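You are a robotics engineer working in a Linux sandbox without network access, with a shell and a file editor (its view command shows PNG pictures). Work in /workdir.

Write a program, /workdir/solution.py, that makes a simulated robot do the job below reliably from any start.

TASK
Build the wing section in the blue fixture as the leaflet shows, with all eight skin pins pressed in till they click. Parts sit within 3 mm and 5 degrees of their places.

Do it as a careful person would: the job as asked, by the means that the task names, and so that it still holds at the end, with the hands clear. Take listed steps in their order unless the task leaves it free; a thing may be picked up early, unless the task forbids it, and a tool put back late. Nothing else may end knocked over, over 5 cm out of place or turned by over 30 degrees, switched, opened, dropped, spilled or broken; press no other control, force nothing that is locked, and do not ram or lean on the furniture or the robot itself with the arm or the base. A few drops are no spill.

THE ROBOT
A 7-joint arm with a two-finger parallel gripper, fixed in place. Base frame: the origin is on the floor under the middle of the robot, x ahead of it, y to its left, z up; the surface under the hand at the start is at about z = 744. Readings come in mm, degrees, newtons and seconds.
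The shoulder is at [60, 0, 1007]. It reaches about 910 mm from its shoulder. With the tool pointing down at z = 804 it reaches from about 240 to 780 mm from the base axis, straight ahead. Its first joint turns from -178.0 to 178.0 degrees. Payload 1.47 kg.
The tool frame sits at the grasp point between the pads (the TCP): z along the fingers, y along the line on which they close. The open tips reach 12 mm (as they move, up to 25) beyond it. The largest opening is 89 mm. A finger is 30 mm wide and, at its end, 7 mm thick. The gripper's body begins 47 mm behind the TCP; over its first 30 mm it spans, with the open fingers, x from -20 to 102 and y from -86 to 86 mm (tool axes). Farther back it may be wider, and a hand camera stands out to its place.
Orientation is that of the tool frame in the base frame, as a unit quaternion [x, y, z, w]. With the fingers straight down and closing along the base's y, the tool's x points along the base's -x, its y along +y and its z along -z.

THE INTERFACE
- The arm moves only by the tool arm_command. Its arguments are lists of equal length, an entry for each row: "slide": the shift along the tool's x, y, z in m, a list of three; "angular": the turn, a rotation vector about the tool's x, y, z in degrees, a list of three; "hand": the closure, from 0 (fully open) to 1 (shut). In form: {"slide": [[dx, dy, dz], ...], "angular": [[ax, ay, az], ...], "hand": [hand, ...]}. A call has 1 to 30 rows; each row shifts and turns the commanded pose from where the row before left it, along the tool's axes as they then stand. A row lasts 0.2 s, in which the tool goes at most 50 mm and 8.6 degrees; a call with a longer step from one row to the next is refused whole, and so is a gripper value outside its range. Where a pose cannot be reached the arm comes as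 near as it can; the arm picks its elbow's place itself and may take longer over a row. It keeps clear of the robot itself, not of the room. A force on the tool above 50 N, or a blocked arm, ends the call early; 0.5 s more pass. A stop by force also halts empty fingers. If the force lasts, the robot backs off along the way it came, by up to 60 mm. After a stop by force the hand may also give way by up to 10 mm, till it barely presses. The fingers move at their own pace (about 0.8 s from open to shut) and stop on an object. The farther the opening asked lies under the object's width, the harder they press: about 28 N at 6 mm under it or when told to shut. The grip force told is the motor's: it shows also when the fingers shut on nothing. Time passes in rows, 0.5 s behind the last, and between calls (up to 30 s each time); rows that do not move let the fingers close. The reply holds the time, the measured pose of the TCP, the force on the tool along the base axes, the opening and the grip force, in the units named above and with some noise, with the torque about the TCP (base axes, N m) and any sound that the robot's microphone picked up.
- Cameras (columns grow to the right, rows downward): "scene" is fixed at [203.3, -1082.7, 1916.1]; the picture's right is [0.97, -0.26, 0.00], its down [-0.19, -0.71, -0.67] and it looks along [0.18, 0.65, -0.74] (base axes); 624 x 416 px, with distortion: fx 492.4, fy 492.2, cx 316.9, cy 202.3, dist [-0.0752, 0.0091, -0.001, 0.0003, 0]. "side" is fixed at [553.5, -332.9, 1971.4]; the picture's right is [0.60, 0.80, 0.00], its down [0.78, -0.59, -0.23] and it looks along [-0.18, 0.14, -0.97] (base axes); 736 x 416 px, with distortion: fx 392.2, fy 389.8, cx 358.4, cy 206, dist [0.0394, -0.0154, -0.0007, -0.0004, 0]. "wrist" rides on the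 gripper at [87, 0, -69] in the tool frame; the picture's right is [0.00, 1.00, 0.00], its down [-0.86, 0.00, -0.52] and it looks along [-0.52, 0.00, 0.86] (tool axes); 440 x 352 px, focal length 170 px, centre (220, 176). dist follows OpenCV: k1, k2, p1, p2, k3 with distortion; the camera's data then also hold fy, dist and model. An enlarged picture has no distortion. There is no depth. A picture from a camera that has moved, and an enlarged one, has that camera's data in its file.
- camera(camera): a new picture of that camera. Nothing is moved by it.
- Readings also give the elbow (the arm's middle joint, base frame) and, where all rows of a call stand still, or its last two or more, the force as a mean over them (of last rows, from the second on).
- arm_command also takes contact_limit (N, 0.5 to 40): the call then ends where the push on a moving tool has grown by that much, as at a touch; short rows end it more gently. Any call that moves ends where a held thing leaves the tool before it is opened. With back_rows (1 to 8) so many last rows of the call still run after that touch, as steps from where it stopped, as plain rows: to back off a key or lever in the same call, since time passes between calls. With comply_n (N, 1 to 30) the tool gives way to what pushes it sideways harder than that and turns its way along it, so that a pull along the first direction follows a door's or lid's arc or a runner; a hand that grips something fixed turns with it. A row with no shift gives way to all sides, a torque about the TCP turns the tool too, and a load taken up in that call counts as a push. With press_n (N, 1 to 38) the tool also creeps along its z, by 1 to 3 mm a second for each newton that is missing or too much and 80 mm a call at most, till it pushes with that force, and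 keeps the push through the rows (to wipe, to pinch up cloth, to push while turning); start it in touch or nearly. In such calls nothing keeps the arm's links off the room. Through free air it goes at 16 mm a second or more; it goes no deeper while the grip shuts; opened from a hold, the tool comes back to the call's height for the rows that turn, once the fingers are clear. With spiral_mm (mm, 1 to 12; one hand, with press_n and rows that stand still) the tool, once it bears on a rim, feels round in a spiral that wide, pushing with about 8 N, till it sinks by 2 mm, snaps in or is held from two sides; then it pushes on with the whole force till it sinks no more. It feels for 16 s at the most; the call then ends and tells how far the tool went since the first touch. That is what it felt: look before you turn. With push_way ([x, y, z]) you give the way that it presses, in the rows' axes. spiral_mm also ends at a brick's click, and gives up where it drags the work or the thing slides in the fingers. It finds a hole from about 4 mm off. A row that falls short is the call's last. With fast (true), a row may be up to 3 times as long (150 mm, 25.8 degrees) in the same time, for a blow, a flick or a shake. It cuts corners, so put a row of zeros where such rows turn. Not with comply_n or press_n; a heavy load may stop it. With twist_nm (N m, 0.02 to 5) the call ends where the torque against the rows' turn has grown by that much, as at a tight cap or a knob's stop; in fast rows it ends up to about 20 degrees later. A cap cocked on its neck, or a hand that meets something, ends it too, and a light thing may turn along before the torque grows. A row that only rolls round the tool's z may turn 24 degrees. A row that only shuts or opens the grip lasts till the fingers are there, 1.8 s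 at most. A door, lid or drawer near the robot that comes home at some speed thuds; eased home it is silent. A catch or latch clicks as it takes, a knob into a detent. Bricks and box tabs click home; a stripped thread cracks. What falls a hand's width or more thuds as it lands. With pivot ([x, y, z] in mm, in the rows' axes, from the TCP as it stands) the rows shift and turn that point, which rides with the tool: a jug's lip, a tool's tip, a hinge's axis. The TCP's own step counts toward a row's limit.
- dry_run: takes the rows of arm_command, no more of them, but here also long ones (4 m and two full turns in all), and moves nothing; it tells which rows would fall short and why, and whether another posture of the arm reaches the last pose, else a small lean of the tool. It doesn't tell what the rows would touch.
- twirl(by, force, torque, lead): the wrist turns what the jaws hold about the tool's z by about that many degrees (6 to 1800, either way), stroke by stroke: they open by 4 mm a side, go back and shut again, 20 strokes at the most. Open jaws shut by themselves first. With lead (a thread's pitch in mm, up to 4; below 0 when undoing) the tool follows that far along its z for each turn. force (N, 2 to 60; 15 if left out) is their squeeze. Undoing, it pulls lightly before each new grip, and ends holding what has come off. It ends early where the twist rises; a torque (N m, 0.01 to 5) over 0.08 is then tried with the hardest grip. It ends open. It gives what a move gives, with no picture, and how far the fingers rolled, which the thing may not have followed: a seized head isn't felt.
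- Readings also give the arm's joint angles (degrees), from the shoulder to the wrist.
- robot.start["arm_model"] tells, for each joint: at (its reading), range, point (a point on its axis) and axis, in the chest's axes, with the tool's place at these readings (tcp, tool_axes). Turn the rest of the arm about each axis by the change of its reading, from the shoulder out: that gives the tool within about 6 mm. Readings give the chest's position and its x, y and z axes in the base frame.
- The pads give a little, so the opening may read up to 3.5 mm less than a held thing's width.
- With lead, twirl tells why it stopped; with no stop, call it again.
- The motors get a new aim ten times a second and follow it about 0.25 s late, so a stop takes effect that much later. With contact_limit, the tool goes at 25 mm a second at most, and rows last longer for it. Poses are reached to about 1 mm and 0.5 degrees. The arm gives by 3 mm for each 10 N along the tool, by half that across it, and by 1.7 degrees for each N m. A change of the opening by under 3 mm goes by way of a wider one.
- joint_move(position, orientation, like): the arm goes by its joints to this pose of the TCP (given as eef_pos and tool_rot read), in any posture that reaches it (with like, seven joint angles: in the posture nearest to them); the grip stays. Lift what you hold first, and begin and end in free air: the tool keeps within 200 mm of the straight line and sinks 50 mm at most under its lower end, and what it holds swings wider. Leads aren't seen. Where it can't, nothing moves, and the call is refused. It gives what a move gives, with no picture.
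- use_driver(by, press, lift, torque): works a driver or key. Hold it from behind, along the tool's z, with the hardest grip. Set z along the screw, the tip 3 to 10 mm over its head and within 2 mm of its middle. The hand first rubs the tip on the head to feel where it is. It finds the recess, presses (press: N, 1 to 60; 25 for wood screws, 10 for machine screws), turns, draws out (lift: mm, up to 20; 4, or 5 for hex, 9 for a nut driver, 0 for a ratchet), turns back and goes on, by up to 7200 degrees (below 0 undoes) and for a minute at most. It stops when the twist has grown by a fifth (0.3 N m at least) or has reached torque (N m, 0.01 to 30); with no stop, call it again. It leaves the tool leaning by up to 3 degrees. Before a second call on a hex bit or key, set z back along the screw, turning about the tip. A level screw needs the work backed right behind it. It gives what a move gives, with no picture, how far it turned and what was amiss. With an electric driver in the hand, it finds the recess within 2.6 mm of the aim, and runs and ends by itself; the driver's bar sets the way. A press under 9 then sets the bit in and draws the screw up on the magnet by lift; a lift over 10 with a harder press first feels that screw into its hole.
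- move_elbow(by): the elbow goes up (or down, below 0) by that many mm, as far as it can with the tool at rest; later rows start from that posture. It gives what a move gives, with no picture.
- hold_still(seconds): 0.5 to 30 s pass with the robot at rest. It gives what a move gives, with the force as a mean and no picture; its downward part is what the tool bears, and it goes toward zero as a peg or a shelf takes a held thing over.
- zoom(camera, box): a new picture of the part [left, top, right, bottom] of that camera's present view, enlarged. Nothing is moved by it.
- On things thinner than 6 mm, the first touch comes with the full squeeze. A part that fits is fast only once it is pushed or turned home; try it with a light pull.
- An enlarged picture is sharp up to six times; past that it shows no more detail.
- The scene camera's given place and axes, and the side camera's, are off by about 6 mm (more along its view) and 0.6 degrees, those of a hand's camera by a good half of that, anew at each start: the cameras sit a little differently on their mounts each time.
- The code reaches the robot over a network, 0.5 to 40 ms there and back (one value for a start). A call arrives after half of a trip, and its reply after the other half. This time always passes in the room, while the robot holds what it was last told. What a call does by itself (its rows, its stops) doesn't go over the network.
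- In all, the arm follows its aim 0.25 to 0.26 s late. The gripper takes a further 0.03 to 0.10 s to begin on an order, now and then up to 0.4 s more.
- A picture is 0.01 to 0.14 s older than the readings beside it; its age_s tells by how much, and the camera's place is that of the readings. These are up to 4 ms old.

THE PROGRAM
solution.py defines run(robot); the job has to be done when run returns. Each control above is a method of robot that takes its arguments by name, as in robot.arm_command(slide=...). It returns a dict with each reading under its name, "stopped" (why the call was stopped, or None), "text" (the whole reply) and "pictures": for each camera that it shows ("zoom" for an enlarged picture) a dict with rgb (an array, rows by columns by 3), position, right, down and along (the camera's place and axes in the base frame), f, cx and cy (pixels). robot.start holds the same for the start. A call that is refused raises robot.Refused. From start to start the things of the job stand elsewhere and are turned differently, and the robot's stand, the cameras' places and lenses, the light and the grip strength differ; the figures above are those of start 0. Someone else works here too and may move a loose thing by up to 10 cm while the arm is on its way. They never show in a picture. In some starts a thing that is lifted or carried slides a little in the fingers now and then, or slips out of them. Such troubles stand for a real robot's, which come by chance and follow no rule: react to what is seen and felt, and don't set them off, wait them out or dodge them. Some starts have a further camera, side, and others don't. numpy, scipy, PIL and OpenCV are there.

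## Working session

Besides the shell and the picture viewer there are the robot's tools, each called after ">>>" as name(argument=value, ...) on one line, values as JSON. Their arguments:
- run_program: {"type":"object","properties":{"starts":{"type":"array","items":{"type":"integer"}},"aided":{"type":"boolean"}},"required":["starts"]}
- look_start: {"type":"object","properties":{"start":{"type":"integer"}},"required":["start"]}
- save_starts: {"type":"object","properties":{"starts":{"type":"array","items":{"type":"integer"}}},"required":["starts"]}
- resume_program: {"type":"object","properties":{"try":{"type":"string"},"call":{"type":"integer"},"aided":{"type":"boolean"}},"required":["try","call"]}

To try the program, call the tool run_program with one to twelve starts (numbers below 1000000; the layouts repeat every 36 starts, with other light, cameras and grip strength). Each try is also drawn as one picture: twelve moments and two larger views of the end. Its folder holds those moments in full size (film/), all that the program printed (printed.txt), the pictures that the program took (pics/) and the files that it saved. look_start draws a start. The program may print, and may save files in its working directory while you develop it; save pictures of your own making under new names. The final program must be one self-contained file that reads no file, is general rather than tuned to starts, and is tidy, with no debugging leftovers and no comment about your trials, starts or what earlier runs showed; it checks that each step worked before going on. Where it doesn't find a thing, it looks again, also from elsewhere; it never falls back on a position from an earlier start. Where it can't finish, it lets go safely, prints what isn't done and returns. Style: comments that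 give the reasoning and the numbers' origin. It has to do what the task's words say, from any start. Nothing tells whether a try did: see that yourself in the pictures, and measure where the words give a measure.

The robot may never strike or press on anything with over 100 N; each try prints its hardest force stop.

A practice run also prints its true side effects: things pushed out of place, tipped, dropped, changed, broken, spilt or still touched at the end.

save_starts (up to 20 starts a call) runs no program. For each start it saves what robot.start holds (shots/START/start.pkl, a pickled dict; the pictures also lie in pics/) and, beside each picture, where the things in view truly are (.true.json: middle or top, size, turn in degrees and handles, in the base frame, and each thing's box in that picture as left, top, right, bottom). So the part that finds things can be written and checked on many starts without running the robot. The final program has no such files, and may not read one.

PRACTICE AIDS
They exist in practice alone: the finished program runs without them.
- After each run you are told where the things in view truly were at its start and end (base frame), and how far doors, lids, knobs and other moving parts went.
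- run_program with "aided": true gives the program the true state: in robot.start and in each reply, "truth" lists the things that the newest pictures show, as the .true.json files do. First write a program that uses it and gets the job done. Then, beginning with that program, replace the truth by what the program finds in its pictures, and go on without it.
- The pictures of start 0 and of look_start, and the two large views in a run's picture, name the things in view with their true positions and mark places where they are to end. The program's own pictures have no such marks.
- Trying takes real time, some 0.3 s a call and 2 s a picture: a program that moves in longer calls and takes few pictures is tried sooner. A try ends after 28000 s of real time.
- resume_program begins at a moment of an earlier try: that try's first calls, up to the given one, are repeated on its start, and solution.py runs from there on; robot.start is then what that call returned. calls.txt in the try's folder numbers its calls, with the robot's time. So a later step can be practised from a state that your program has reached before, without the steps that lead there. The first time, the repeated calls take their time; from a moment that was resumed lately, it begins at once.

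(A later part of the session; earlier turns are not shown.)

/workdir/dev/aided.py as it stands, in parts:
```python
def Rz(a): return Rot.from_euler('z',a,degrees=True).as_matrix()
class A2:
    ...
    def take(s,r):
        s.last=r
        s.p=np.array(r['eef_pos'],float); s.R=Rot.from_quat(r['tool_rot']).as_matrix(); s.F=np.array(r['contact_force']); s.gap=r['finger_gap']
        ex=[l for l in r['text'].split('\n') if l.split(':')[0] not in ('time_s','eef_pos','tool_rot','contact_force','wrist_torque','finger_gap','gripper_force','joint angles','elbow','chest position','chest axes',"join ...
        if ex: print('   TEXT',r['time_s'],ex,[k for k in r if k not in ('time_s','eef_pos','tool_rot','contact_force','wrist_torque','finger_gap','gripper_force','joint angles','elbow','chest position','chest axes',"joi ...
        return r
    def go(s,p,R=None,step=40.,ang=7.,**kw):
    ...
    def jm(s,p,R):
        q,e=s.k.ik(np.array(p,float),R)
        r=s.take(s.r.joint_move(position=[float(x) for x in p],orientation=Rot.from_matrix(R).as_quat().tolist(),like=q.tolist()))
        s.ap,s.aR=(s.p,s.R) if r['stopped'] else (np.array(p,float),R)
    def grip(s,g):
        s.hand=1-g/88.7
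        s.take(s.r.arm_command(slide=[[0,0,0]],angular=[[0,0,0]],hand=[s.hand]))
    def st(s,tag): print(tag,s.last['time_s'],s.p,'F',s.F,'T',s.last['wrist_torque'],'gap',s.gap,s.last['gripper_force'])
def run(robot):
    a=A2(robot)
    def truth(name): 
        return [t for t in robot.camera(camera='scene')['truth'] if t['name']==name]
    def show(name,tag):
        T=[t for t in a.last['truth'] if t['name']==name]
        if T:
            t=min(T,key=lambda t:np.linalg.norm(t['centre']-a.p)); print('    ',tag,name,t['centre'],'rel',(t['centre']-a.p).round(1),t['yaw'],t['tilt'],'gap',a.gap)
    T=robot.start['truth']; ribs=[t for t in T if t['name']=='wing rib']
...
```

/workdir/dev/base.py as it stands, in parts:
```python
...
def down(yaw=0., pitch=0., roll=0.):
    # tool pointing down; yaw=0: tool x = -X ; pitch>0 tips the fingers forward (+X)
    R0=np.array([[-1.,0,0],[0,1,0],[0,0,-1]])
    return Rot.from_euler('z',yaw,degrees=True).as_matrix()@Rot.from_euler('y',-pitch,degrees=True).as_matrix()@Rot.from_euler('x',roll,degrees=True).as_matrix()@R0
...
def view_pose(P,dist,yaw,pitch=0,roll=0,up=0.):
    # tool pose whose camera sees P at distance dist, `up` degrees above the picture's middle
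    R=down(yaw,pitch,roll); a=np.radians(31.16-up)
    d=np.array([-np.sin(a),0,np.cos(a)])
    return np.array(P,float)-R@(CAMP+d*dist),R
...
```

View /workdir/pics/a.png

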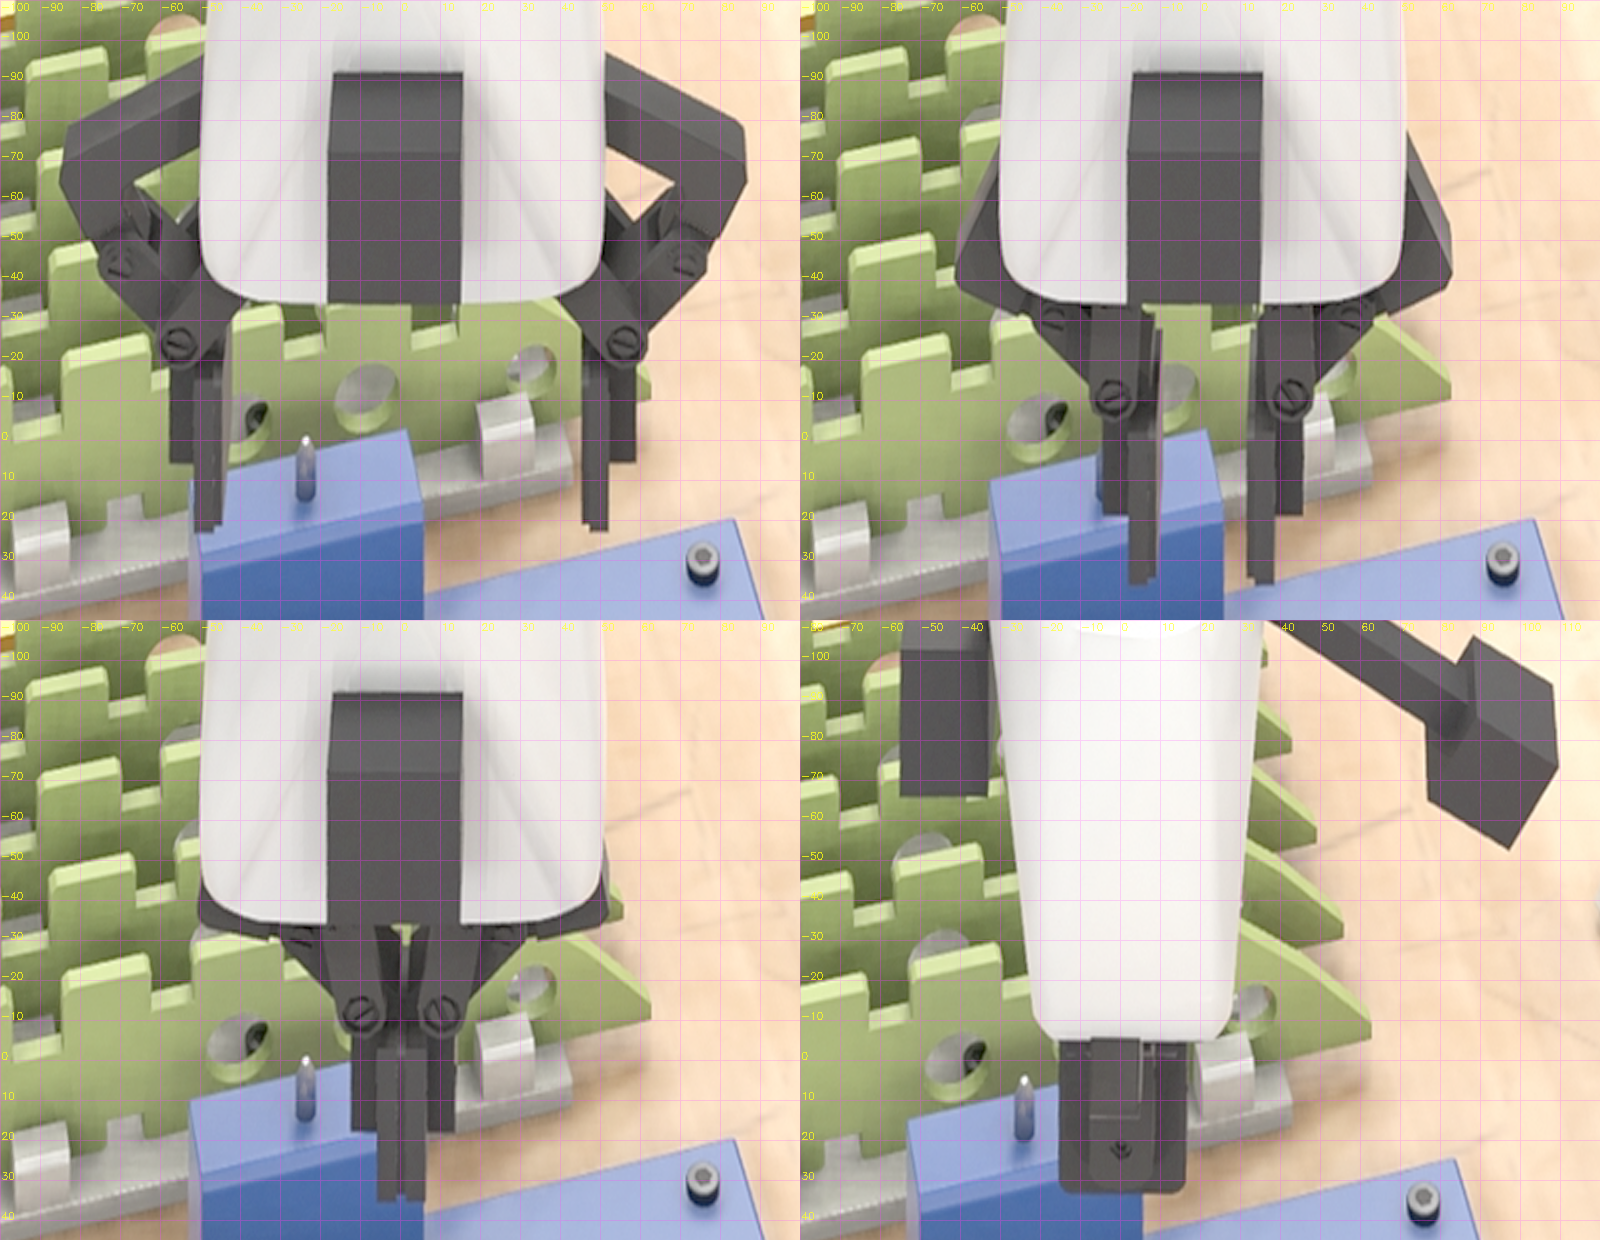

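```bash
cd /workdir; python3 - <<'EOF'
s=open('dev/aided.py').read()
s=s[:s.index('def run(robot)')]
s=s.replace('''"joints allow a turn about the tool's z of")]
        if ex:''','''"joints allow a turn about the tool's z of",'mean force','stops so far') and 'as much as was asked' not in l]
        if ex:''')
open('dev/a2.py','w').write(s)
EOF
cat > dev/collect.py <<'EOF'
import json
def run(robot):
    a=A2(robot); meta=[]
    def shot(tag,box=None):
        r=robot.zoom(camera='wrist',box=box) if box else robot.camera(camera='wrist')
        c=r['pictures']['zoom' if box else 'wrist']
        meta.append(dict(tag=tag,pic=c,truth=r.get('truth'),p=a.p,R=a.R,gap=a.gap))
        pickle.dump(meta,open('meta.pkl','wb'))
    def near(name,P=None):
        T=[t for t in a.last['truth'] if t['name']==name]
        return min(T,key=lambda t:np.linalg.norm(t['centre']-(a.p if P is None else P))) if T else None
    def show(name,tag):
        t=near(name)
        if t: print('    ',tag,a.last['time_s'],name,t['centre'],'rel',(a.R.T@(t['centre']-a.p)).round(1),t['yaw'],t['tilt'],'gap',a.gap,'Fz',a.F[2])
    T=robot.start['truth']; ribs=[t for t in T if t['name']=='wing rib']
    yaw=ribs[0]['yaw']+90; RF=Rz(yaw); rc=np.mean([t['centre'] for t in ribs],0)
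    W=rc+RF@[-1.0,-265.5,0]; W[2]=752
    a.go(a.ap+[0,0,20])
    for y,p in ((180,-13),(90,-13),(270,-13),(180,15)):
        p,R=view_pose(W+RF@[10,0,0],290,y+yaw,p,0,16); a.jm(p,R); shot('calib',[73,0,367,235])
    for y in (-330,390):
        p,R=view_pose(W+RF@[40,y,0],420,180+yaw,-13,0,18); a.jm(p,R); shot('survey')
    def pick(name,P,R,g,zc):
        a.grip(g); a.jm([P[0],P[1],P[2]+110],R); shot('hover '+name,[66,0,374,246])
        t=near(name,P); print('  at',t and (t['centre'],t['yaw']))
        a.go(P+[0,0,40]); 
        r=a.go(P,step=10,contact_limit=8); p=a.p.copy()
        if r['stopped']: a.go([a.ap[0],a.ap[1],zc]); return None
        a.grip(0); show(name,'grasped')
        a.go([a.ap[0],a.ap[1],zc],step=25); show(name,'lifted'); return p-P
    def lost(name):
        if a.gap<2:
            print('LOST',name); a.take(robot.hold_still(seconds=1)); a.take(robot.camera(camera='scene')|{k:a.last[k] for k in ('eef_pos','tool_rot','contact_force','finger_gap','time_s')})
            print([t for t in a.last['truth'] if t['name']==name]); a.grip(30); shot('lost'); return True
    def place(name,P,R,zc,h,g,f=15,box=[66,0,374,246],pic=True):
        if lost(name): return
        a.jm([P[0],P[1],zc],R); show(name,'carried')
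        if lost(name): return
        a.go(P+[0,0,h]); show(name,'hover')
        if pic: shot('held '+name,box)
        if lost(name): return
        a.go(a.ap-[0,0,h+2],step=5,contact_limit=f); print('    left',(RF.T@(a.p-P)).round(1),a.F)
        a.grip(g); a.go([a.ap[0],a.ap[1],zc],step=25); show(name,'left')
    Rd=down(180+yaw)
    for i,t in enumerate(sorted(ribs,key=lambda t:(RF.T@t['centre'])[1])):
        print('RIB',i)
        P=np.array(t['centre'])+RF@[-3,0,0]; P[2]=798
        e=pick('wing rib',P,Rd,20,880)
        if e is not None: place('wing rib',W+RF@[8.1+(RF.T@e)[0],-96+48*i,50+e[2]],Rd,880,16,20,pic=i<2)
    for name,g,zg in (('stringer',26,767),('wing spar',24,780),('skin panel',45,772)):
        ts=[t for t in T if t['name']==name and np.hypot(t['centre'][0]-60,t['centre'][1])<690]
        if not ts: continue
        t=max(ts,key=lambda t:abs((RF.T@(t['centre']-W))[1])); print(name,t)
        y=(t['yaw']-yaw+90)%180-90+yaw
        u=Rz(y)@[1,0,0]; P=np.array(t['centre'])+(24*u if g<40 else 0); P[2]=zg
        e=pick(name,P,down(180+y),g,890)
        if e is None or lost(name): continue
        a.jm(W+[0,0,140],down(270+yaw)); show(name,'there'); a.go(W+[0,0,105]); shot('held '+name,[66,0,374,246]); a.go(W+[0,0,140])
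        place(name,P+e,down(180+y),890,10,g,pic=False)
    pins=[t for t in T if t['name']=='skin pin']; p0=min([t['centre'] for t in pins],key=lambda c:(RF.T@c)[0])
    for i in range(2):
        P=np.array(p0)+RF@[36*i,0,0]; P[2]=790
        e=pick('skin pin',P,Rd,26,900)
        if e is None or lost('skin pin'): continue
        a.jm(W+[0,0,150],Rd); show('skin pin','there'); shot('held skin pin',[165,150,275,238])
        place('skin pin',P+e,Rd,900,16,26,f=8,pic=False)
EOF
cat dev/base.py dev/a2.py dev/collect.py > solution.py
```

```text
(no output)
```

>>> run_program(starts=[1,2,4,7,8,13], aided=true)

```text
start 1: the program ran to its end; ended at 201 s after 151 calls; force stops 0; side effects: none; picture: runs/009_start1/film.png
truly, at the start (base frame, mm): wing rib middle [116.0, 594.0, 773.0], turned -45.0 degrees; wing rib middle [140.0, 570.0, 773.0], turned -45.0 degrees; wing rib middle [165.0, 546.0, 773.0], turned -45.0 degrees; wing rib middle [189.0, 522.0, 773.0], turned -45.0 degrees; wing rib middle [213.0, 498.0, 773.0], turned -45.0 degrees; wing spar middle [512.0, 272.0, 758.0], turned 52.0 degrees; stringer middle [117.0, 669.0, 746.0], turned 52.0 degrees; wing spar middle [338.0, 175.0, 758.0], turned -40.0 degrees; stringer middle [39.0, 710.0, 746.0], turned 47.0 degrees; skin panel middle [607.0, 149.0, 754.0], turned 44.0 degrees; skin pin middle [584.0, -55.0, 771.0], turned 45.0 degrees; skin pin middle [610.0, -30.0, 771.0], turned 45.0 degrees; skin pin middle [635.0, -4.0, 771.0], turned 45.0 degrees; skin pin middle [660.0, 21.0, 771.0], turned 45.0 degrees; skin pin middle [686.0, 47.0, 771.0], turned 45.0 degrees; skin pin middle [711.0, 72.0, 771.0], turned 45.0 degrees
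truly, at the end (base frame, mm): wing rib middle [292.0, 434.0, 777.0], turned -45.0 degrees; wing rib middle [326.0, 400.0, 777.0], turned -45.0 degrees; wing rib middle [359.0, 366.0, 777.0], turned -45.0 degrees; wing rib middle [393.0, 332.0, 777.0], turned -45.0 degrees; wing rib middle [427.0, 298.0, 777.0], turned -45.0 degrees; wing spar middle [514.0, 273.0, 758.0], turned 52.0 degrees; stringer middle [117.0, 669.0, 746.0], turned 52.0 degrees; wing spar middle [338.0, 175.0, 758.0], turned -40.0 degrees; stringer middle [39.0, 710.0, 746.0], turned 47.0 degrees; skin panel middle [608.0, 148.0, 754.0], turned 44.0 degrees; skin pin middle [584.0, -54.0, 771.0], turned 45.0 degrees; skin pin middle [611.0, -30.0, 771.0], turned 45.0 degrees; skin pin middle [635.0, -4.0, 771.0], turned 45.0 degrees; skin pin middle [660.0, 21.0, 771.0], turned 45.0 degrees; skin pin middle [686.0, 47.0, 771.0], turned 45.0 degrees; skin pin middle [711.0, 72.0, 771.0], turned 45.0 degrees
g spar [368.0, 341.0, 870.0] rel [-23.9  -0.3  22.3] 135.0 1 gap 13.9 Fz -1.9
     carried 140.0 wing spar [513.0, 272.0, 867.0] rel [-23.6   0.5  22.8] 52.0 0 gap 13.9 Fz -2.6
     hover 141.2 wing spar [514.0, 272.0, 769.0] rel [-23.9   0.7  22.7] 52.0 0 gap 13.9 Fz -2.2
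    left [ 1.8 -0.6 -0.1] [ 0.8  0.3 -1.9]
     left 144.8 wing spar [514.0, 273.0, 758.0] rel [-22.8   0.6 132.6] 52.0 0 gap 24.1 Fz -0.2
skin panel {'name': 'skin panel', 'centre': [607.0, 149.0, 754.0], 'size': [296.0, 138.0, 29.0], 'yaw': 44.0, 'tilt': 0, 'foot_top_z': [740.0, 769.0]}
  at ([607.0, 149.0, 754.0], 44.0)
     grasped 151.4 skin panel [607.0, 148.0, 755.0] rel [-1.   0.5 17.5] 44.0 0 gap 21.9 Fz 0.1
     lifted 152.9 skin panel [605.0, 149.0, 871.0] rel [-0.2  0.2 18.4] 44.0 0 gap 21.9 Fz -2.4
     there 154.8 skin panel [351.0, 357.0, 874.0] rel [-0.4 -0.4 18.5] 135.0 0 gap 21.9 Fz -3.6
     carried 158.4 skin panel [608.0, 149.0, 872.0] rel [-0.6 -0.3 18.3] 44.0 0 gap 21.9 Fz -2.4
     hover 159.7 skin panel [607.0, 150.0, 764.0] rel [-0.3 -0.4 18.5] 44.0 0 gap 21.9 Fz -2.7
    left [ 0.2 -0.1  0.6] [ 1.1 -0.3  0.5]
     left 163.5 skin panel [608.0, 148.0, 754.0] rel [ -0.9  -0.9 136.6] 44.0 0 gap 45.3 Fz -0.2
  at ([584.0, -55.0, 771.0], 45.0)
     grasped 170.2 skin pin [584.0, -56.0, 772.0] rel [-1.   0.1 17. ] 45.0 0 gap 11.9 Fz 0.1
     lifted 171.8 skin pin [583.0, -56.0, 883.0] rel [-0.9  0.1 17.3] 45.0 0 gap 11.9 Fz 0.9
     there 173.8 skin pin [351.0, 358.0, 885.0] rel [-0.6 -0.4 17.1] 45.0 0 gap 11.9 Fz 0.0
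     carried 176.4 skin pin [584.0, -55.0, 883.0] rel [-0.7 -0.3 17.3] 45.0 0 gap 11.9 Fz -0.5
     hover 177.6 skin pin [585.0, -54.0, 787.0] rel [-0.1 -0.2 17.4] 45.0 0 gap 11.9 Fz 0.7
    left [ 1.1  1.1 -0.2] [-2.8  0.2  5.4]
     left 182.6 skin pin [584.0, -54.0, 771.0] rel [  0.6  -1.  130.4] 45.0 0 gap 25.6 Fz 0.6
  at ([610.0, -30.0, 771.0], 45.0)
     grasped 188.6 skin pin [609.0, -30.0, 772.0] rel [-1.3  0.1 16.8] 45.0 0 gap 12.0 Fz -0.3
     lifted 190.1 skin pin [610.0, -30.0, 882.0] rel [-0.5 -0.  16.8] 45.0 0 gap 12.0 Fz -0.7
     there 192.7 skin pin [352.0, 356.0, 885.0] rel [-0.7  0.6 17. ] 45.0 0 gap 12.0 Fz -0.8
     carried 194.5 skin pin [611.0, -31.0, 883.0] rel [-1.2  0.3 17.6] 45.0 0 gap 12.0 Fz -0.7
     hover 195.7 skin pin [611.0, -30.0, 789.0] rel [-0.7 -0.7 16.8] 45.0 0 gap 12.0 Fz -0.2
    left [ 0.4 -1.1 -0.3] [-2.6  0.2  3.7]
     left 200.7 skin pin [611.0, -30.0, 771.0] rel [ -0.4   1.8 128.8] 45.0 0 gap 25.5 Fz -0.5

start 2: the program ran to its end; ended at 211 s after 151 calls; force stops 0; side effects: none; picture: runs/009_start2/film.png
truly, at the start (base frame, mm): wing rib middle [452.0, 388.0, 773.0], turned -90.0 degrees; wing rib middle [452.0, 354.0, 773.0], turned -90.0 degrees; wing rib middle [452.0, 320.0, 773.0], turned -90.0 degrees; wing rib middle [452.0, 286.0, 773.0], turned -90.0 degrees; wing rib middle [452.0, 252.0, 773.0], turned -90.0 degrees; wing spar middle [396.0, -119.0, 758.0], turned -4.0 degrees; stringer middle [469.0, 547.0, 746.0], turned 162.0 degrees; wing spar middle [434.0, -170.0, 758.0], turned 2.0 degrees; stringer middle [535.0, 447.0, 746.0], turned -8.0 degrees; skin panel middle [440.0, -278.0, 754.0], turned -1.0 degrees; skin pin middle [324.0, -402.0, 771.0], turned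 0.0 degrees; skin pin middle [360.0, -402.0, 771.0], turned 0.0 degrees; skin pin middle [396.0, -402.0, 771.0], turned 0.0 degrees; skin pin middle [432.0, -402.0, 771.0], turned 0.0 degrees; skin pin middle [468.0, -402.0, 771.0], turned 0.0 degrees; skin pin middle [504.0, -402.0, 771.0], turned 0.0 degrees
truly, at the end (base frame, mm): wing rib middle [463.0, 151.0, 777.0], turned -90.0 degrees; wing rib middle [463.0, 103.0, 777.0], turned -90.0 degrees; wing rib middle [463.0, 55.0, 777.0], turned -90.0 degrees; wing rib middle [463.0, 7.0, 777.0], turned -90.0 degrees; wing rib middle [463.0, -41.0, 777.0], turned -90.0 degrees; wing spar middle [396.0, -119.0, 758.0], turned -4.0 degrees; stringer middle [469.0, 548.0, 746.0], turned 162.0 degrees; wing spar middle [434.0, -170.0, 758.0], turned 2.0 degrees; stringer middle [535.0, 447.0, 746.0], turned -8.0 degrees; skin panel middle [440.0, -279.0, 754.0], turned -1.0 degrees; skin pin middle [325.0, -402.0, 771.0], turned 0.0 degrees; skin pin middle [361.0, -403.0, 771.0], turned 0.0 degrees; skin pin middle [396.0, -402.0, 771.0], turned 0.0 degrees; skin pin middle [432.0, -402.0, 771.0], turned 0.0 degrees; skin pin middle [468.0, -402.0, 771.0], turned 0.0 degrees; skin pin middle [504.0, -402.0, 771.0], turned 0.0 degrees
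6 wing spar [451.0, 33.0, 871.0] rel [-22.4   0.3  21.4] 90.0 0 gap 14.0 Fz -1.9
     carried 143.0 wing spar [433.0, -170.0, 868.0] rel [-22.9   0.3  20.9] 2.0 0 gap 14.0 Fz -3.3
     hover 144.1 wing spar [435.0, -170.0, 768.0] rel [-22.1  -0.2  21.6] 2.0 0 gap 14.0 Fz -2.6
    left [ 0.8 -0.3  0.2] [-0.8  0.3  2.2]
     left 148.1 wing spar [434.0, -170.0, 758.0] rel [-21.5   0.8 130.7] 2.0 0 gap 24.0 Fz 0.0
skin panel {'name': 'skin panel', 'centre': [440.0, -278.0, 754.0], 'size': [296.0, 138.0, 29.0], 'yaw': -1.0, 'tilt': 0, 'foot_top_z': [740.0, 769.0]}
  at ([440.0, -278.0, 754.0], -1.0)
     grasped 156.2 skin panel [440.0, -278.0, 755.0] rel [-0.4  0.1 17.9] 0.0 0 gap 22.3 Fz 0.3
     lifted 157.7 skin panel [440.0, -277.0, 871.0] rel [-0.2 -0.2 18.4] 0.0 0 gap 22.3 Fz -3.2
     there 160.1 skin panel [451.0, 53.0, 874.0] rel [-0.6 -0.3 18.1] 91.0 0 gap 22.3 Fz -2.4
     carried 165.0 skin panel [440.0, -277.0, 872.0] rel [-0.9 -0.5 18.1] 0.0 0 gap 22.3 Fz -2.4
     hover 166.8 skin panel [440.0, -278.0, 765.0] rel [-0.3  0.  18.5] 0.0 0 gap 22.3 Fz -3.5
    left [ 0.1 -1.1  0.1] [-0.3 -0.4  0. ]
     left 171.1 skin panel [440.0, -279.0, 754.0] rel [ -0.3  -0.2 137. ] -1.0 0 gap 45.2 Fz 0.4
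  at ([324.0, -402.0, 771.0], 0.0)
     grasped 179.1 skin pin [324.0, -402.0, 772.0] rel [ 0.2  0.5 17.8] 0.0 0 gap 12.1 Fz -0.1
     lifted 180.7 skin pin [322.0, -402.0, 882.0] rel [-0.2 -0.1 18.5] 0.0 0 gap 12.1 Fz -0.2
     there 182.8 skin pin [451.0, 55.0, 884.0] rel [ 0.1  0.1 18.2] 0.0 0 gap 12.1 Fz -0.7
     carried 185.6 skin pin [324.0, -401.0, 882.0] rel [-0.1  0.3 18.1] 0.0 0 gap 12.1 Fz -0.2
     hover 187.5 skin pin [325.0, -402.0, 788.0] rel [ 0.   0.3 18.2] 0.0 0 gap 12.1 Fz -0.6
    left [ 0.7 -0.6 -0.1] [-1.   0.7  5. ]
     left 191.7 skin pin [325.0, -402.0, 771.0] rel [  1.5   2.2 128.9] 0.0 0 gap 25.7 Fz -0.4
  at ([360.0, -402.0, 771.0], 0.0)
     grasped 197.5 skin pin [360.0, -402.0, 772.0] rel [-0.1 -0.6 18. ] 0.0 0 gap 12.0 Fz 0.0
     lifted 199.8 skin pin [361.0, -403.0, 882.0] rel [ 0.7  0.4 17.8] 0.0 0 gap 12.0 Fz -0.9
     there 202.4 skin pin [452.0, 54.0, 883.0] rel [ 0.8  0.2 18.8] 0.0 0 gap 12.0 Fz -0.9
     carried 205.2 skin pin [361.0, -402.0, 882.0] rel [ 0.2  0.3 18.5] 0.0 0 gap 12.0 Fz 0.0
     hover 207.1 skin pin [360.0, -403.0, 788.0] rel [ 0.3 -0.6 18.2] 0.0 0 gap 12.0 Fz -0.5
    left [ 0.4 -0.4 -0.2] [-1.3  1.9  4. ]
     left 211.3 skin pin [361.0, -403.0, 771.0] rel [  1.5  -0.1 130.4] 0.0 0 gap 25.3 Fz 0.3

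start 4: the program ran to its end; ended at 172 s after 137 calls; force stops 0; side effects: none; picture: runs/009_start4/film.png
truly, at the start (base frame, mm): wing rib middle [116.0, 665.0, 773.0], turned -45.0 degrees; wing rib middle [140.0, 641.0, 773.0], turned -45.0 degrees; wing rib middle [165.0, 617.0, 773.0], turned -45.0 degrees; wing rib middle [189.0, 593.0, 773.0], turned -45.0 degrees; wing rib middle [213.0, 569.0, 773.0], turned -45.0 degrees; wing spar middle [494.0, 324.0, 758.0], turned 42.0 degrees; stringer middle [-2.0, 748.0, 746.0], turned -129.0 degrees; wing spar middle [484.0, 235.0, 758.0], turned 38.0 degrees; stringer middle [37.0, 685.0, 746.0], turned 32.0 degrees; skin panel middle [578.0, 159.0, 754.0], turned 47.0 degrees; skin pin middle [584.0, 15.0, 771.0], turned 45.0 degrees; skin pin middle [610.0, 41.0, 771.0], turned 45.0 degrees; skin pin middle [635.0, 66.0, 771.0], turned 45.0 degrees; skin pin middle [660.0, 92.0, 771.0], turned 45.0 degrees; skin pin middle [686.0, 117.0, 771.0], turned 45.0 degrees; skin pin middle [711.0, 143.0, 771.0], turned 45.0 degrees
truly, at the end (base frame, mm): wing rib middle [292.0, 504.0, 777.0], turned -45.0 degrees; wing rib middle [326.0, 471.0, 777.0], turned -45.0 degrees; wing rib middle [359.0, 437.0, 777.0], turned -45.0 degrees; wing rib middle [188.0, 594.0, 773.0], turned -45.0 degrees; wing rib middle [202.0, 579.0, 777.0], turned -45.0 degrees; wing spar middle [494.0, 324.0, 758.0], turned 42.0 degrees; stringer middle [-2.0, 748.0, 746.0], turned -129.0 degrees; wing spar middle [483.0, 236.0, 758.0], turned 38.0 degrees; stringer middle [48.0, 675.0, 746.0], turned 31.0 degrees; skin panel middle [578.0, 161.0, 754.0], turned 47.0 degrees; skin pin middle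 [584.0, 16.0, 771.0], turned 45.0 degrees; skin pin middle [610.0, 41.0, 771.0], turned 45.0 degrees; skin pin middle [635.0, 66.0, 771.0], turned 45.0 degrees; skin pin middle [660.0, 92.0, 771.0], turned 45.0 degrees; skin pin middle [686.0, 117.0, 771.0], turned 45.0 degrees; skin pin middle [711.0, 143.0, 771.0], turned 45.0 degrees
there 107.0 wing spar [369.0, 411.0, 870.0] rel [-25.1  -0.7  21.7] 135.0 0 gap 13.9 Fz -4.0
     carried 112.3 wing spar [484.0, 235.0, 868.0] rel [-24.7   0.2  21.4] 38.0 0 gap 13.9 Fz -2.7
     hover 113.5 wing spar [483.0, 236.0, 769.0] rel [-24.8  -0.5  21.9] 38.0 0 gap 13.9 Fz -2.8
    left [ 0.1 -0.  -0.1] [-0.4 -0.2  0.3]
     left 117.0 wing spar [483.0, 236.0, 758.0] rel [-24.7   0.1 132. ] 38.0 0 gap 24.0 Fz 0.1
skin panel {'name': 'skin panel', 'centre': [578.0, 159.0, 754.0], 'size': [296.0, 138.0, 29.0], 'yaw': 47.0, 'tilt': 0, 'foot_top_z': [740.0, 769.0]}
  at ([578.0, 159.0, 754.0], 47.0)
     grasped 123.5 skin panel [578.0, 159.0, 755.0] rel [ 0.6 -0.1 17.5] 47.0 0 gap 22.3 Fz -0.9
     lifted 125.0 skin panel [577.0, 158.0, 872.0] rel [-0.3 -0.2 18.4] 47.0 0 gap 22.3 Fz -3.6
     there 126.7 skin panel [350.0, 429.0, 874.0] rel [ 0.6 -0.5 17.5] 135.0 0 gap 22.3 Fz -3.7
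     carried 130.2 skin panel [577.0, 160.0, 872.0] rel [ 0.4 -0.4 17.5] 47.0 0 gap 22.3 Fz -3.4
     hover 131.3 skin panel [578.0, 160.0, 765.0] rel [-0.3 -0.2 17.4] 47.0 0 gap 22.3 Fz -2.9
    left [1.2 0.1 0.3] [-1.2 -0.8  2.3]
     left 135.6 skin panel [578.0, 161.0, 754.0] rel [  1.2  -0.6 135.8] 47.0 0 gap 45.1 Fz 0.0
  at ([584.0, 15.0, 771.0], 45.0)
     grasped 142.2 skin pin [584.0, 15.0, 772.0] rel [ 0.5 -0.1 17.7] 45.0 0 gap 11.9 Fz 0.7
     lifted 143.9 skin pin [585.0, 15.0, 882.0] rel [ 0.7  0.7 18.4] 45.0 0 gap 11.9 Fz -1.0
     there 146.5 skin pin [353.0, 429.0, 884.0] rel [ 1.4 -0.  18.1] 45.0 0 gap 11.9 Fz 0.7
     carried 149.1 skin pin [584.0, 16.0, 882.0] rel [ 0.4  0.2 18.1] 45.0 0 gap 11.9 Fz -0.7
     hover 150.2 skin pin [584.0, 16.0, 789.0] rel [ 0.3 -0.  17.8] 45.0 0 gap 11.9 Fz 0.3
    left [-0.1  0.4 -0.4] [-1.7  0.6  3.8]
     left 154.4 skin pin [584.0, 16.0, 771.0] rel [  0.3   1.  128.8] 45.0 0 gap 25.7 Fz -0.4
  at ([610.0, 41.0, 771.0], 45.0)
     grasped 160.1 skin pin [610.0, 41.0, 772.0] rel [ 0.6  0.  17.3] 45.0 0 gap 12.0 Fz -0.3
     lifted 161.6 skin pin [609.0, 41.0, 882.0] rel [ 0.9 -0.  17.7] 45.0 0 gap 12.0 Fz -1.2
     there 164.1 skin pin [353.0, 428.0, 884.0] rel [ 0.2  0.1 18.1] 45.0 0 gap 12.0 Fz -0.6
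     carried 165.9 skin pin [611.0, 40.0, 882.0] rel [ 0.5  0.3 18.2] 45.0 0 gap 12.0 Fz 0.0
     hover 167.8 skin pin [610.0, 41.0, 787.0] rel [ 0.2  0.5 18. ] 45.0 0 gap 12.0 Fz -0.4
    left [ 0.1 -0.4 -0.4] [-0.4  0.2  2.8]
     left 171.6 skin pin [610.0, 41.0, 771.0] rel [  0.5   0.4 128.1] 45.0 0 gap 25.8 Fz -0.7

start 7: the program ran to its end; ended at 212 s after 151 calls; force stops 0; side effects: none; picture: runs/009_start7/film.png
truly, at the start (base frame, mm): wing rib middle [452.0, 388.0, 773.0], turned -90.0 degrees; wing rib middle [452.0, 354.0, 773.0], turned -90.0 degrees; wing rib middle [452.0, 320.0, 773.0], turned -90.0 degrees; wing rib middle [452.0, 286.0, 773.0], turned -90.0 degrees; wing rib middle [452.0, 252.0, 773.0], turned -90.0 degrees; wing spar middle [422.0, -127.0, 758.0], turned 7.0 degrees; stringer middle [443.0, 466.0, 746.0], turned 180.0 degrees; wing spar middle [453.0, -177.0, 758.0], turned 0.0 degrees; stringer middle [407.0, 545.0, 746.0], turned -172.0 degrees; skin panel middle [581.0, -277.0, 754.0], turned -177.0 degrees; skin pin middle [324.0, -402.0, 771.0], turned 0.0 degrees; skin pin middle [360.0, -402.0, 771.0], turned 0.0 degrees; skin pin middle [396.0, -402.0, 771.0], turned 0.0 degrees; skin pin middle [432.0, -402.0, 771.0], turned 0.0 degrees; skin pin middle [468.0, -402.0, 771.0], turned 0.0 degrees; skin pin middle [504.0, -402.0, 771.0], turned 0.0 degrees
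truly, at the end (base frame, mm): wing rib middle [463.0, 151.0, 777.0], turned -90.0 degrees; wing rib middle [463.0, 103.0, 777.0], turned -90.0 degrees; wing rib middle [463.0, 55.0, 777.0], turned -90.0 degrees; wing rib middle [463.0, 7.0, 777.0], turned -90.0 degrees; wing rib middle [463.0, -41.0, 777.0], turned -90.0 degrees; wing spar middle [422.0, -127.0, 758.0], turned 7.0 degrees; stringer middle [443.0, 466.0, 746.0], turned 180.0 degrees; wing spar middle [454.0, -178.0, 758.0], turned 0.0 degrees; stringer middle [407.0, 545.0, 746.0], turned -172.0 degrees; skin panel middle [583.0, -277.0, 754.0], turned -177.0 degrees; skin pin middle [324.0, -402.0, 771.0], turned 0.0 degrees; skin pin middle [361.0, -403.0, 771.0], turned 0.0 degrees; skin pin middle [396.0, -402.0, 771.0], turned 0.0 degrees; skin pin middle [432.0, -402.0, 771.0], turned 0.0 degrees; skin pin middle [468.0, -402.0, 771.0], turned 0.0 degrees; skin pin middle [504.0, -402.0, 771.0], turned 0.0 degrees
.0, 30.0, 871.0] rel [-25.2   0.3  21.4] 90.0 0 gap 14.1 Fz -2.3
     carried 145.7 wing spar [453.0, -178.0, 868.0] rel [-24.6   0.3  22. ] 0.0 0 gap 14.1 Fz -2.6
     hover 146.8 wing spar [453.0, -178.0, 769.0] rel [-25.1  -0.3  21.7] 0.0 0 gap 14.1 Fz -2.9
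    left [ 1.  -0.5 -0.1] [ 0.4 -0.8  1.2]
     left 150.4 wing spar [454.0, -178.0, 758.0] rel [-23.4   0.1 132.4] 0.0 0 gap 24.0 Fz -0.3
skin panel {'name': 'skin panel', 'centre': [581.0, -277.0, 754.0], 'size': [296.0, 138.0, 29.0], 'yaw': -177.0, 'tilt': 0, 'foot_top_z': [740.0, 769.0]}
  at ([581.0, -277.0, 754.0], -177.0)
     grasped 157.1 skin panel [581.0, -277.0, 755.0] rel [ 0.3  0.5 17.4] -177.0 0 gap 21.8 Fz 0.3
     lifted 158.8 skin panel [582.0, -277.0, 872.0] rel [ 1.  -0.4 18. ] -177.0 0 gap 21.8 Fz -2.2
     there 161.3 skin panel [451.0, 54.0, 874.0] rel [ 0.6 -0.4 18. ] -90.0 0 gap 21.8 Fz -3.6
     carried 166.1 skin panel [582.0, -275.0, 873.0] rel [ 0.4  0.  17.8] -177.0 0 gap 21.8 Fz -3.2
     hover 168.0 skin panel [583.0, -277.0, 764.0] rel [ 1.2  0.2 18.2] -177.0 0 gap 21.8 Fz -3.4
    left [ 1.3 -0.3  0.4] [-0.9  0.5 -0.5]
     left 171.8 skin panel [583.0, -277.0, 754.0] rel [  2.7   0.6 136.7] -177.0 0 gap 45.2 Fz -1.4
  at ([324.0, -402.0, 771.0], 0.0)
     grasped 179.7 skin pin [324.0, -402.0, 772.0] rel [-0.5  0.3 18.3] 0.0 0 gap 11.8 Fz 0.6
     lifted 181.3 skin pin [323.0, -402.0, 881.0] rel [-0.4 -0.2 19.1] 0.0 0 gap 11.8 Fz -0.2
     there 183.4 skin pin [450.0, 55.0, 884.0] rel [-0.6  0.4 18.1] 0.0 0 gap 11.8 Fz 0.1
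     carried 186.2 skin pin [325.0, -401.0, 882.0] rel [-0.1 -0.  18.6] 0.0 0 gap 11.8 Fz 0.2
     hover 188.1 skin pin [325.0, -402.0, 787.0] rel [-0.7 -0.1 19.2] 0.0 0 gap 11.8 Fz 0.1
    left [ 0.  -0.5 -0.1] [-0.3  1.2  4.4]
     left 193.1 skin pin [324.0, -402.0, 771.0] rel [ -0.4   0.4 127.9] 0.0 0 gap 25.8 Fz 0.0
  at ([360.0, -402.0, 771.0], 0.0)
     grasped 199.6 skin pin [360.0, -402.0, 772.0] rel [ 0.8 -0.4 18.5] 0.0 0 gap 12.0 Fz 0.2
     lifted 201.2 skin pin [361.0, -401.0, 881.0] rel [ 1.5 -0.5 19. ] 0.0 0 gap 12.0 Fz -0.3
     there 203.9 skin pin [452.0, 54.0, 883.0] rel [ 0.9 -0.5 19.3] 0.0 0 gap 12.0 Fz -1.0
     carried 206.6 skin pin [361.0, -402.0, 882.0] rel [ 1.2  0.4 18.7] 0.0 0 gap 12.0 Fz 0.1
     hover 208.5 skin pin [361.0, -402.0, 788.0] rel [ 1.  -0.1 19.3] 0.0 0 gap 12.0 Fz -0.7
    left [ 0.8 -0.3 -0.2] [-1.1  0.9  2.7]
     left 212.3 skin pin [361.0, -403.0, 771.0] rel [  1.7   0.9 130.7] 0.0 0 gap 25.6 Fz 0.0

start 8: the program ran to its end; ended at 207 s after 151 calls; force stops 0; side effects: none; picture: runs/009_start8/film.png
truly, at the start (base frame, mm): wing rib middle [402.0, 288.0, 773.0], turned -90.0 degrees; wing rib middle [402.0, 254.0, 773.0], turned -90.0 degrees; wing rib middle [402.0, 220.0, 773.0], turned -90.0 degrees; wing rib middle [402.0, 186.0, 773.0], turned -90.0 degrees; wing rib middle [402.0, 152.0, 773.0], turned -90.0 degrees; wing spar middle [444.0, -225.0, 758.0], turned -4.0 degrees; stringer middle [577.0, 332.0, 746.0], turned -3.0 degrees; wing spar middle [719.0, -468.0, 758.0], turned -88.0 degrees; stringer middle [391.0, 445.0, 746.0], turned 13.0 degrees; skin panel middle [389.0, -353.0, 754.0], turned -5.0 degrees; skin pin middle [274.0, -502.0, 771.0], turned 0.0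 degrees; skin pin middle [310.0, -502.0, 771.0], turned 0.0 degrees; skin pin middle [346.0, -502.0, 771.0], turned 0.0 degrees; skin pin middle [382.0, -502.0, 771.0], turned 0.0 degrees; skin pin middle [418.0, -502.0, 771.0], turned 0.0 degrees; skin pin middle [454.0, -502.0, 771.0], turned 0.0 degrees
truly, at the end (base frame, mm): wing rib middle [413.0, 51.0, 777.0], turned -90.0 degrees; wing rib middle [413.0, 3.0, 777.0], turned -90.0 degrees; wing rib middle [413.0, -45.0, 777.0], turned -90.0 degrees; wing rib middle [413.0, -93.0, 777.0], turned -90.0 degrees; wing rib middle [413.0, -141.0, 777.0], turned -90.0 degrees; wing spar middle [444.0, -224.0, 758.0], turned -4.0 degrees; stringer middle [577.0, 332.0, 746.0], turned -3.0 degrees; wing spar middle [719.0, -468.0, 758.0], turned -88.0 degrees; stringer middle [391.0, 447.0, 746.0], turned 13.0 degrees; skin panel middle [390.0, -352.0, 754.0], turned -4.0 degrees; skin pin middle [275.0, -502.0, 771.0], turned 0.0 degrees; skin pin middle [311.0, -501.0, 771.0], turned 0.0 degrees; skin pin middle [346.0, -502.0, 771.0], turned 0.0 degrees; skin pin middle [382.0, -502.0, 771.0], turned 0.0 degrees; skin pin middle [418.0, -502.0, 771.0], turned 0.0 degrees; skin pin middle [454.0, -502.0, 771.0], turned 0.0 degrees
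wing spar [401.0, -69.0, 870.0] rel [-23.8  -0.5  22.1] 90.0 0 gap 14.0 Fz -3.4
     carried 144.6 wing spar [444.0, -225.0, 867.0] rel [-23.9   0.4  21.8] -4.0 0 gap 14.0 Fz -2.6
     hover 145.7 wing spar [444.0, -223.0, 768.0] rel [-23.5  -0.2  21.8] -4.0 0 gap 14.0 Fz -2.8
    left [-0.2 -0.1  0.2] [-1.4  0.9  3. ]
     left 149.7 wing spar [444.0, -224.0, 758.0] rel [-23.1   0.7 134. ] -4.0 0 gap 24.0 Fz -0.7
skin panel {'name': 'skin panel', 'centre': [389.0, -353.0, 754.0], 'size': [296.0, 138.0, 29.0], 'yaw': -5.0, 'tilt': 0, 'foot_top_z': [740.0, 769.0]}
  at ([389.0, -353.0, 754.0], -5.0)
     grasped 157.7 skin panel [389.0, -353.0, 754.0] rel [-0.2  0.5 19.1] -5.0 0 gap 22.1 Fz 1.0
     lifted 159.2 skin panel [389.0, -354.0, 872.0] rel [-0.9  0.1 18.1] -5.0 0 gap 22.1 Fz -3.7
     there 161.2 skin panel [400.0, -45.0, 874.0] rel [-0.4 -0.4 18.2] 90.0 0 gap 22.1 Fz -3.1
     carried 164.6 skin panel [389.0, -353.0, 871.0] rel [-0.8 -0.2 19. ] -4.0 0 gap 22.1 Fz -3.3
     hover 165.7 skin panel [390.0, -352.0, 764.0] rel [-0.2  0.3 19.1] -4.0 0 gap 22.1 Fz -2.2
    left [ 1.2  0.4 -0.5] [-0.8  1.3  1.8]
     left 170.0 skin panel [390.0, -352.0, 754.0] rel [  0.4   0.2 136.2] -4.0 0 gap 45.3 Fz 0.4
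  at ([274.0, -502.0, 771.0], 0.0)
     grasped 176.5 skin pin [274.0, -502.0, 772.0] rel [ 0.2  0.2 19.2] 0.0 0 gap 11.6 Fz 0.3
     lifted 178.1 skin pin [274.0, -502.0, 881.0] rel [ 0.2  0.2 19.3] 0.0 0 gap 11.6 Fz 0.1
     there 180.1 skin pin [401.0, -45.0, 882.0] rel [ 0.2 -0.2 20.3] 0.0 0 gap 11.6 Fz -0.2
     carried 182.8 skin pin [274.0, -501.0, 880.0] rel [ 0.3 -0.3 20.1] 0.0 0 gap 11.6 Fz -0.3
     hover 184.7 skin pin [275.0, -502.0, 786.0] rel [ 0.3  0.4 19.5] 0.0 0 gap 11.6 Fz -0.9
    left [ 1.  -0.2  0.8] [0.2 1.3 5.2]
     left 188.9 skin pin [275.0, -502.0, 771.0] rel [  3.3   1.1 129.2] 0.0 0 gap 25.5 Fz -0.5
  at ([310.0, -502.0, 771.0], 0.0)
     grasped 194.8 skin pin [310.0, -501.0, 772.0] rel [ 0.4  0.  18.5] 0.0 0 gap 12.3 Fz 0.4
     lifted 196.3 skin pin [310.0, -501.0, 882.0] rel [ 0.7 -0.1 18.6] 0.0 0 gap 12.3 Fz -0.7
     there 198.3 skin pin [401.0, -45.0, 883.0] rel [-0.   0.1 19.1] 0.0 0 gap 12.3 Fz 0.0
     carried 201.0 skin pin [310.0, -500.0, 881.0] rel [-0.3  0.1 18.7] 0.0 0 gap 12.3 Fz 0.2
     hover 202.1 skin pin [311.0, -500.0, 789.0] rel [-0.2  0.2 18.7] 0.0 0 gap 12.3 Fz 0.0
    left [1.5 0.5 0. ] [-0.1 -0.3  3.3]
     left 206.7 skin pin [311.0, -501.0, 771.0] rel [  2.1  -1.6 127.9] 0.0 0 gap 25.5 Fz 0.3

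start 13: the program ran to its end; ended at 207 s after 151 calls; force stops 0; side effects: none; picture: runs/009_start13/film.png
truly, at the start (base frame, mm): wing rib middle [502.0, 438.0, 773.0], turned -90.0 degrees; wing rib middle [502.0, 404.0, 773.0], turned -90.0 degrees; wing rib middle [502.0, 370.0, 773.0], turned -90.0 degrees; wing rib middle [502.0, 336.0, 773.0], turned -90.0 degrees; wing rib middle [502.0, 302.0, 773.0], turned -90.0 degrees; wing spar middle [560.0, -74.0, 758.0], turned 12.0 degrees; stringer middle [486.0, 484.0, 746.0], turned 0.0 degrees; wing spar middle [500.0, -129.0, 758.0], turned 0.0 degrees; stringer middle [438.0, 565.0, 746.0], turned 154.0 degrees; skin panel middle [522.0, -239.0, 754.0], turned 4.0 degrees; skin pin middle [374.0, -352.0, 771.0], turned 0.0 degrees; skin pin middle [410.0, -352.0, 771.0], turned 0.0 degrees; skin pin middle [446.0, -352.0, 771.0], turned 0.0 degrees; skin pin middle [482.0, -352.0, 771.0], turned 0.0 degrees; skin pin middle [518.0, -352.0, 771.0], turned 0.0 degrees; skin pin middle [554.0, -352.0, 771.0], turned 0.0 degrees
truly, at the end (base frame, mm): wing rib middle [513.0, 201.0, 777.0], turned -90.0 degrees; wing rib middle [513.0, 153.0, 777.0], turned -90.0 degrees; wing rib middle [513.0, 105.0, 777.0], turned -90.0 degrees; wing rib middle [513.0, 57.0, 777.0], turned -90.0 degrees; wing rib middle [512.0, 9.0, 777.0], turned -90.0 degrees; wing spar middle [560.0, -74.0, 758.0], turned 12.0 degrees; stringer middle [486.0, 484.0, 746.0], turned 0.0 degrees; wing spar middle [501.0, -130.0, 758.0], turned 0.0 degrees; stringer middle [438.0, 566.0, 746.0], turned 154.0 degrees; skin panel middle [524.0, -239.0, 754.0], turned 5.0 degrees; skin pin middle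 [374.0, -353.0, 771.0], turned -2.0 degrees; skin pin middle [411.0, -351.0, 771.0], turned 0.0 degrees; skin pin middle [446.0, -352.0, 771.0], turned 0.0 degrees; skin pin middle [482.0, -352.0, 771.0], turned 0.0 degrees; skin pin middle [518.0, -352.0, 771.0], turned 0.0 degrees; skin pin middle [554.0, -352.0, 771.0], turned 0.0 degrees
 there 139.4 wing spar [502.0, 82.0, 870.0] rel [-23.    0.5  21.7] 90.0 1 gap 13.8 Fz -2.6
     carried 144.5 wing spar [501.0, -129.0, 868.0] rel [-22.9  -0.2  22.4] 0.0 1 gap 13.8 Fz -2.7
     hover 145.8 wing spar [500.0, -129.0, 769.0] rel [-23.3  -0.   22.6] 0.0 1 gap 13.8 Fz -2.9
    left [1.8 0.1 0.3] [1.6 0.1 0.2]
     left 150.1 wing spar [501.0, -130.0, 758.0] rel [-23.   -1.2 131.2] 0.0 0 gap 24.1 Fz 0.0
skin panel {'name': 'skin panel', 'centre': [522.0, -239.0, 754.0], 'size': [296.0, 138.0, 29.0], 'yaw': 4.0, 'tilt': 0, 'foot_top_z': [740.0, 769.0]}
  at ([522.0, -239.0, 754.0], 4.0)
     grasped 156.5 skin panel [522.0, -238.0, 755.0] rel [-0.3 -0.4 18.2] 4.0 0 gap 22.0 Fz 0.1
     lifted 158.0 skin panel [520.0, -238.0, 871.0] rel [-0.6 -0.  18.3] 4.0 0 gap 22.0 Fz -2.6
     there 159.6 skin panel [501.0, 105.0, 873.0] rel [-0.2  0.4 18.2] 91.0 0 gap 22.0 Fz -3.5
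     carried 163.0 skin panel [522.0, -240.0, 871.0] rel [-0.6  0.4 19.1] 5.0 0 gap 22.0 Fz -2.7
     hover 164.1 skin panel [524.0, -238.0, 763.0] rel [-0.1  0.6 19.2] 4.0 0 gap 22.0 Fz -2.7
    left [ 1.8 -0.7 -0.5] [-1.1 -1.2  3.3]
     left 168.9 skin panel [524.0, -239.0, 754.0] rel [  3.4   2.8 133.2] 5.0 0 gap 45.2 Fz 0.0
  at ([374.0, -352.0, 771.0], 0.0)
     grasped 176.9 skin pin [374.0, -352.0, 772.0] rel [-0.5  0.1 17.7] 0.0 0 gap 11.8 Fz 0.1
     lifted 178.4 skin pin [375.0, -351.0, 882.0] rel [ 0.  -0.  17.3] 0.0 0 gap 11.8 Fz -0.9
     there 180.4 skin pin [500.0, 105.0, 885.0] rel [-0.5  0.3 17.5] 0.0 0 gap 11.8 Fz 0.9
     carried 183.1 skin pin [375.0, -351.0, 882.0] rel [-0.6  0.  18.1] 0.0 0 gap 11.8 Fz -0.8
     hover 185.0 skin pin [375.0, -355.0, 790.0] rel [-0.2 -0.4 17.8] 0.0 0 gap 11.8 Fz 0.3
    left [ 0.4 -2.5 13.4] [-0.1  0.1  0.5]
     left 188.6 skin pin [374.0, -353.0, 771.0] rel [ -0.1   1.5 127.7] -2.0 0 gap 25.6 Fz -0.5
  at ([410.0, -352.0, 771.0], 0.0)
     grasped 194.6 skin pin [410.0, -351.0, 772.0] rel [-0.  -0.3 17.3] 0.0 0 gap 11.9 Fz -0.9
     lifted 196.1 skin pin [410.0, -351.0, 881.0] rel [ 0.5 -0.1 18.4] 0.0 0 gap 11.9 Fz 0.9
     there 198.7 skin pin [501.0, 103.0, 884.0] rel [ 0.   0.3 17.6] 0.0 0 gap 11.9 Fz -0.1
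     carried 201.4 skin pin [411.0, -351.0, 882.0] rel [-0.5 -0.2 17.6] 0.0 0 gap 11.9 Fz 0.2
     hover 202.5 skin pin [412.0, -352.0, 789.0] rel [-0.1  0.1 17.5] 0.0 0 gap 11.9 Fz 0.6
    left [0.  0.9 0.1] [-0.4 -0.1  0.2]
     left 207.4 skin pin [411.0, -351.0, 771.0] rel [ -0.5  -2.4 127.9] 0.0 0 gap 25.7 Fz -0.6
```

```bash
cd /workdir; ls -d runs/*; ls runs/$(ls runs|tail -1); grep -c . runs/0{09,1?}*/printed.txt; grep -H "LOST\|TEXT" runs/0{09,1?}*/printed.txt | cut -c1-300
```

```text
runs/002_start0
runs/003_start0
runs/004_start0
runs/005_start0
runs/006_start0
runs/007_start0
runs/008_start9
runs/009_start1
runs/009_start13
runs/009_start2
runs/009_start4
runs/009_start7
runs/009_start8
calls.txt
film
film.png
meta.pkl
pics
printed.txt
solution.py
runs/009_start1/printed.txt:83
runs/009_start13/printed.txt:83
runs/009_start2/printed.txt:83
runs/009_start4/printed.txt:75
runs/009_start7/printed.txt:83
runs/009_start8/printed.txt:83
runs/009_start4/printed.txt:LOST wing rib
runs/009_start4/printed.txt:   TEXT 31.2 ['taken'] ['taken']
runs/009_start4/printed.txt:   TEXT 92.5 ['stopped in row 5: the held thing left the tool; the commanded pose is now the measured one'] ['stopped in row 5']
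runs/009_start4/printed.txt:LOST stringer
runs/009_start4/printed.txt:   TEXT 94.0 ['taken'] ['taken']grep: runs/01?*/printed.txt: No such file or directory
grep: runs/01?*/printed.txt: No such file or directory
```

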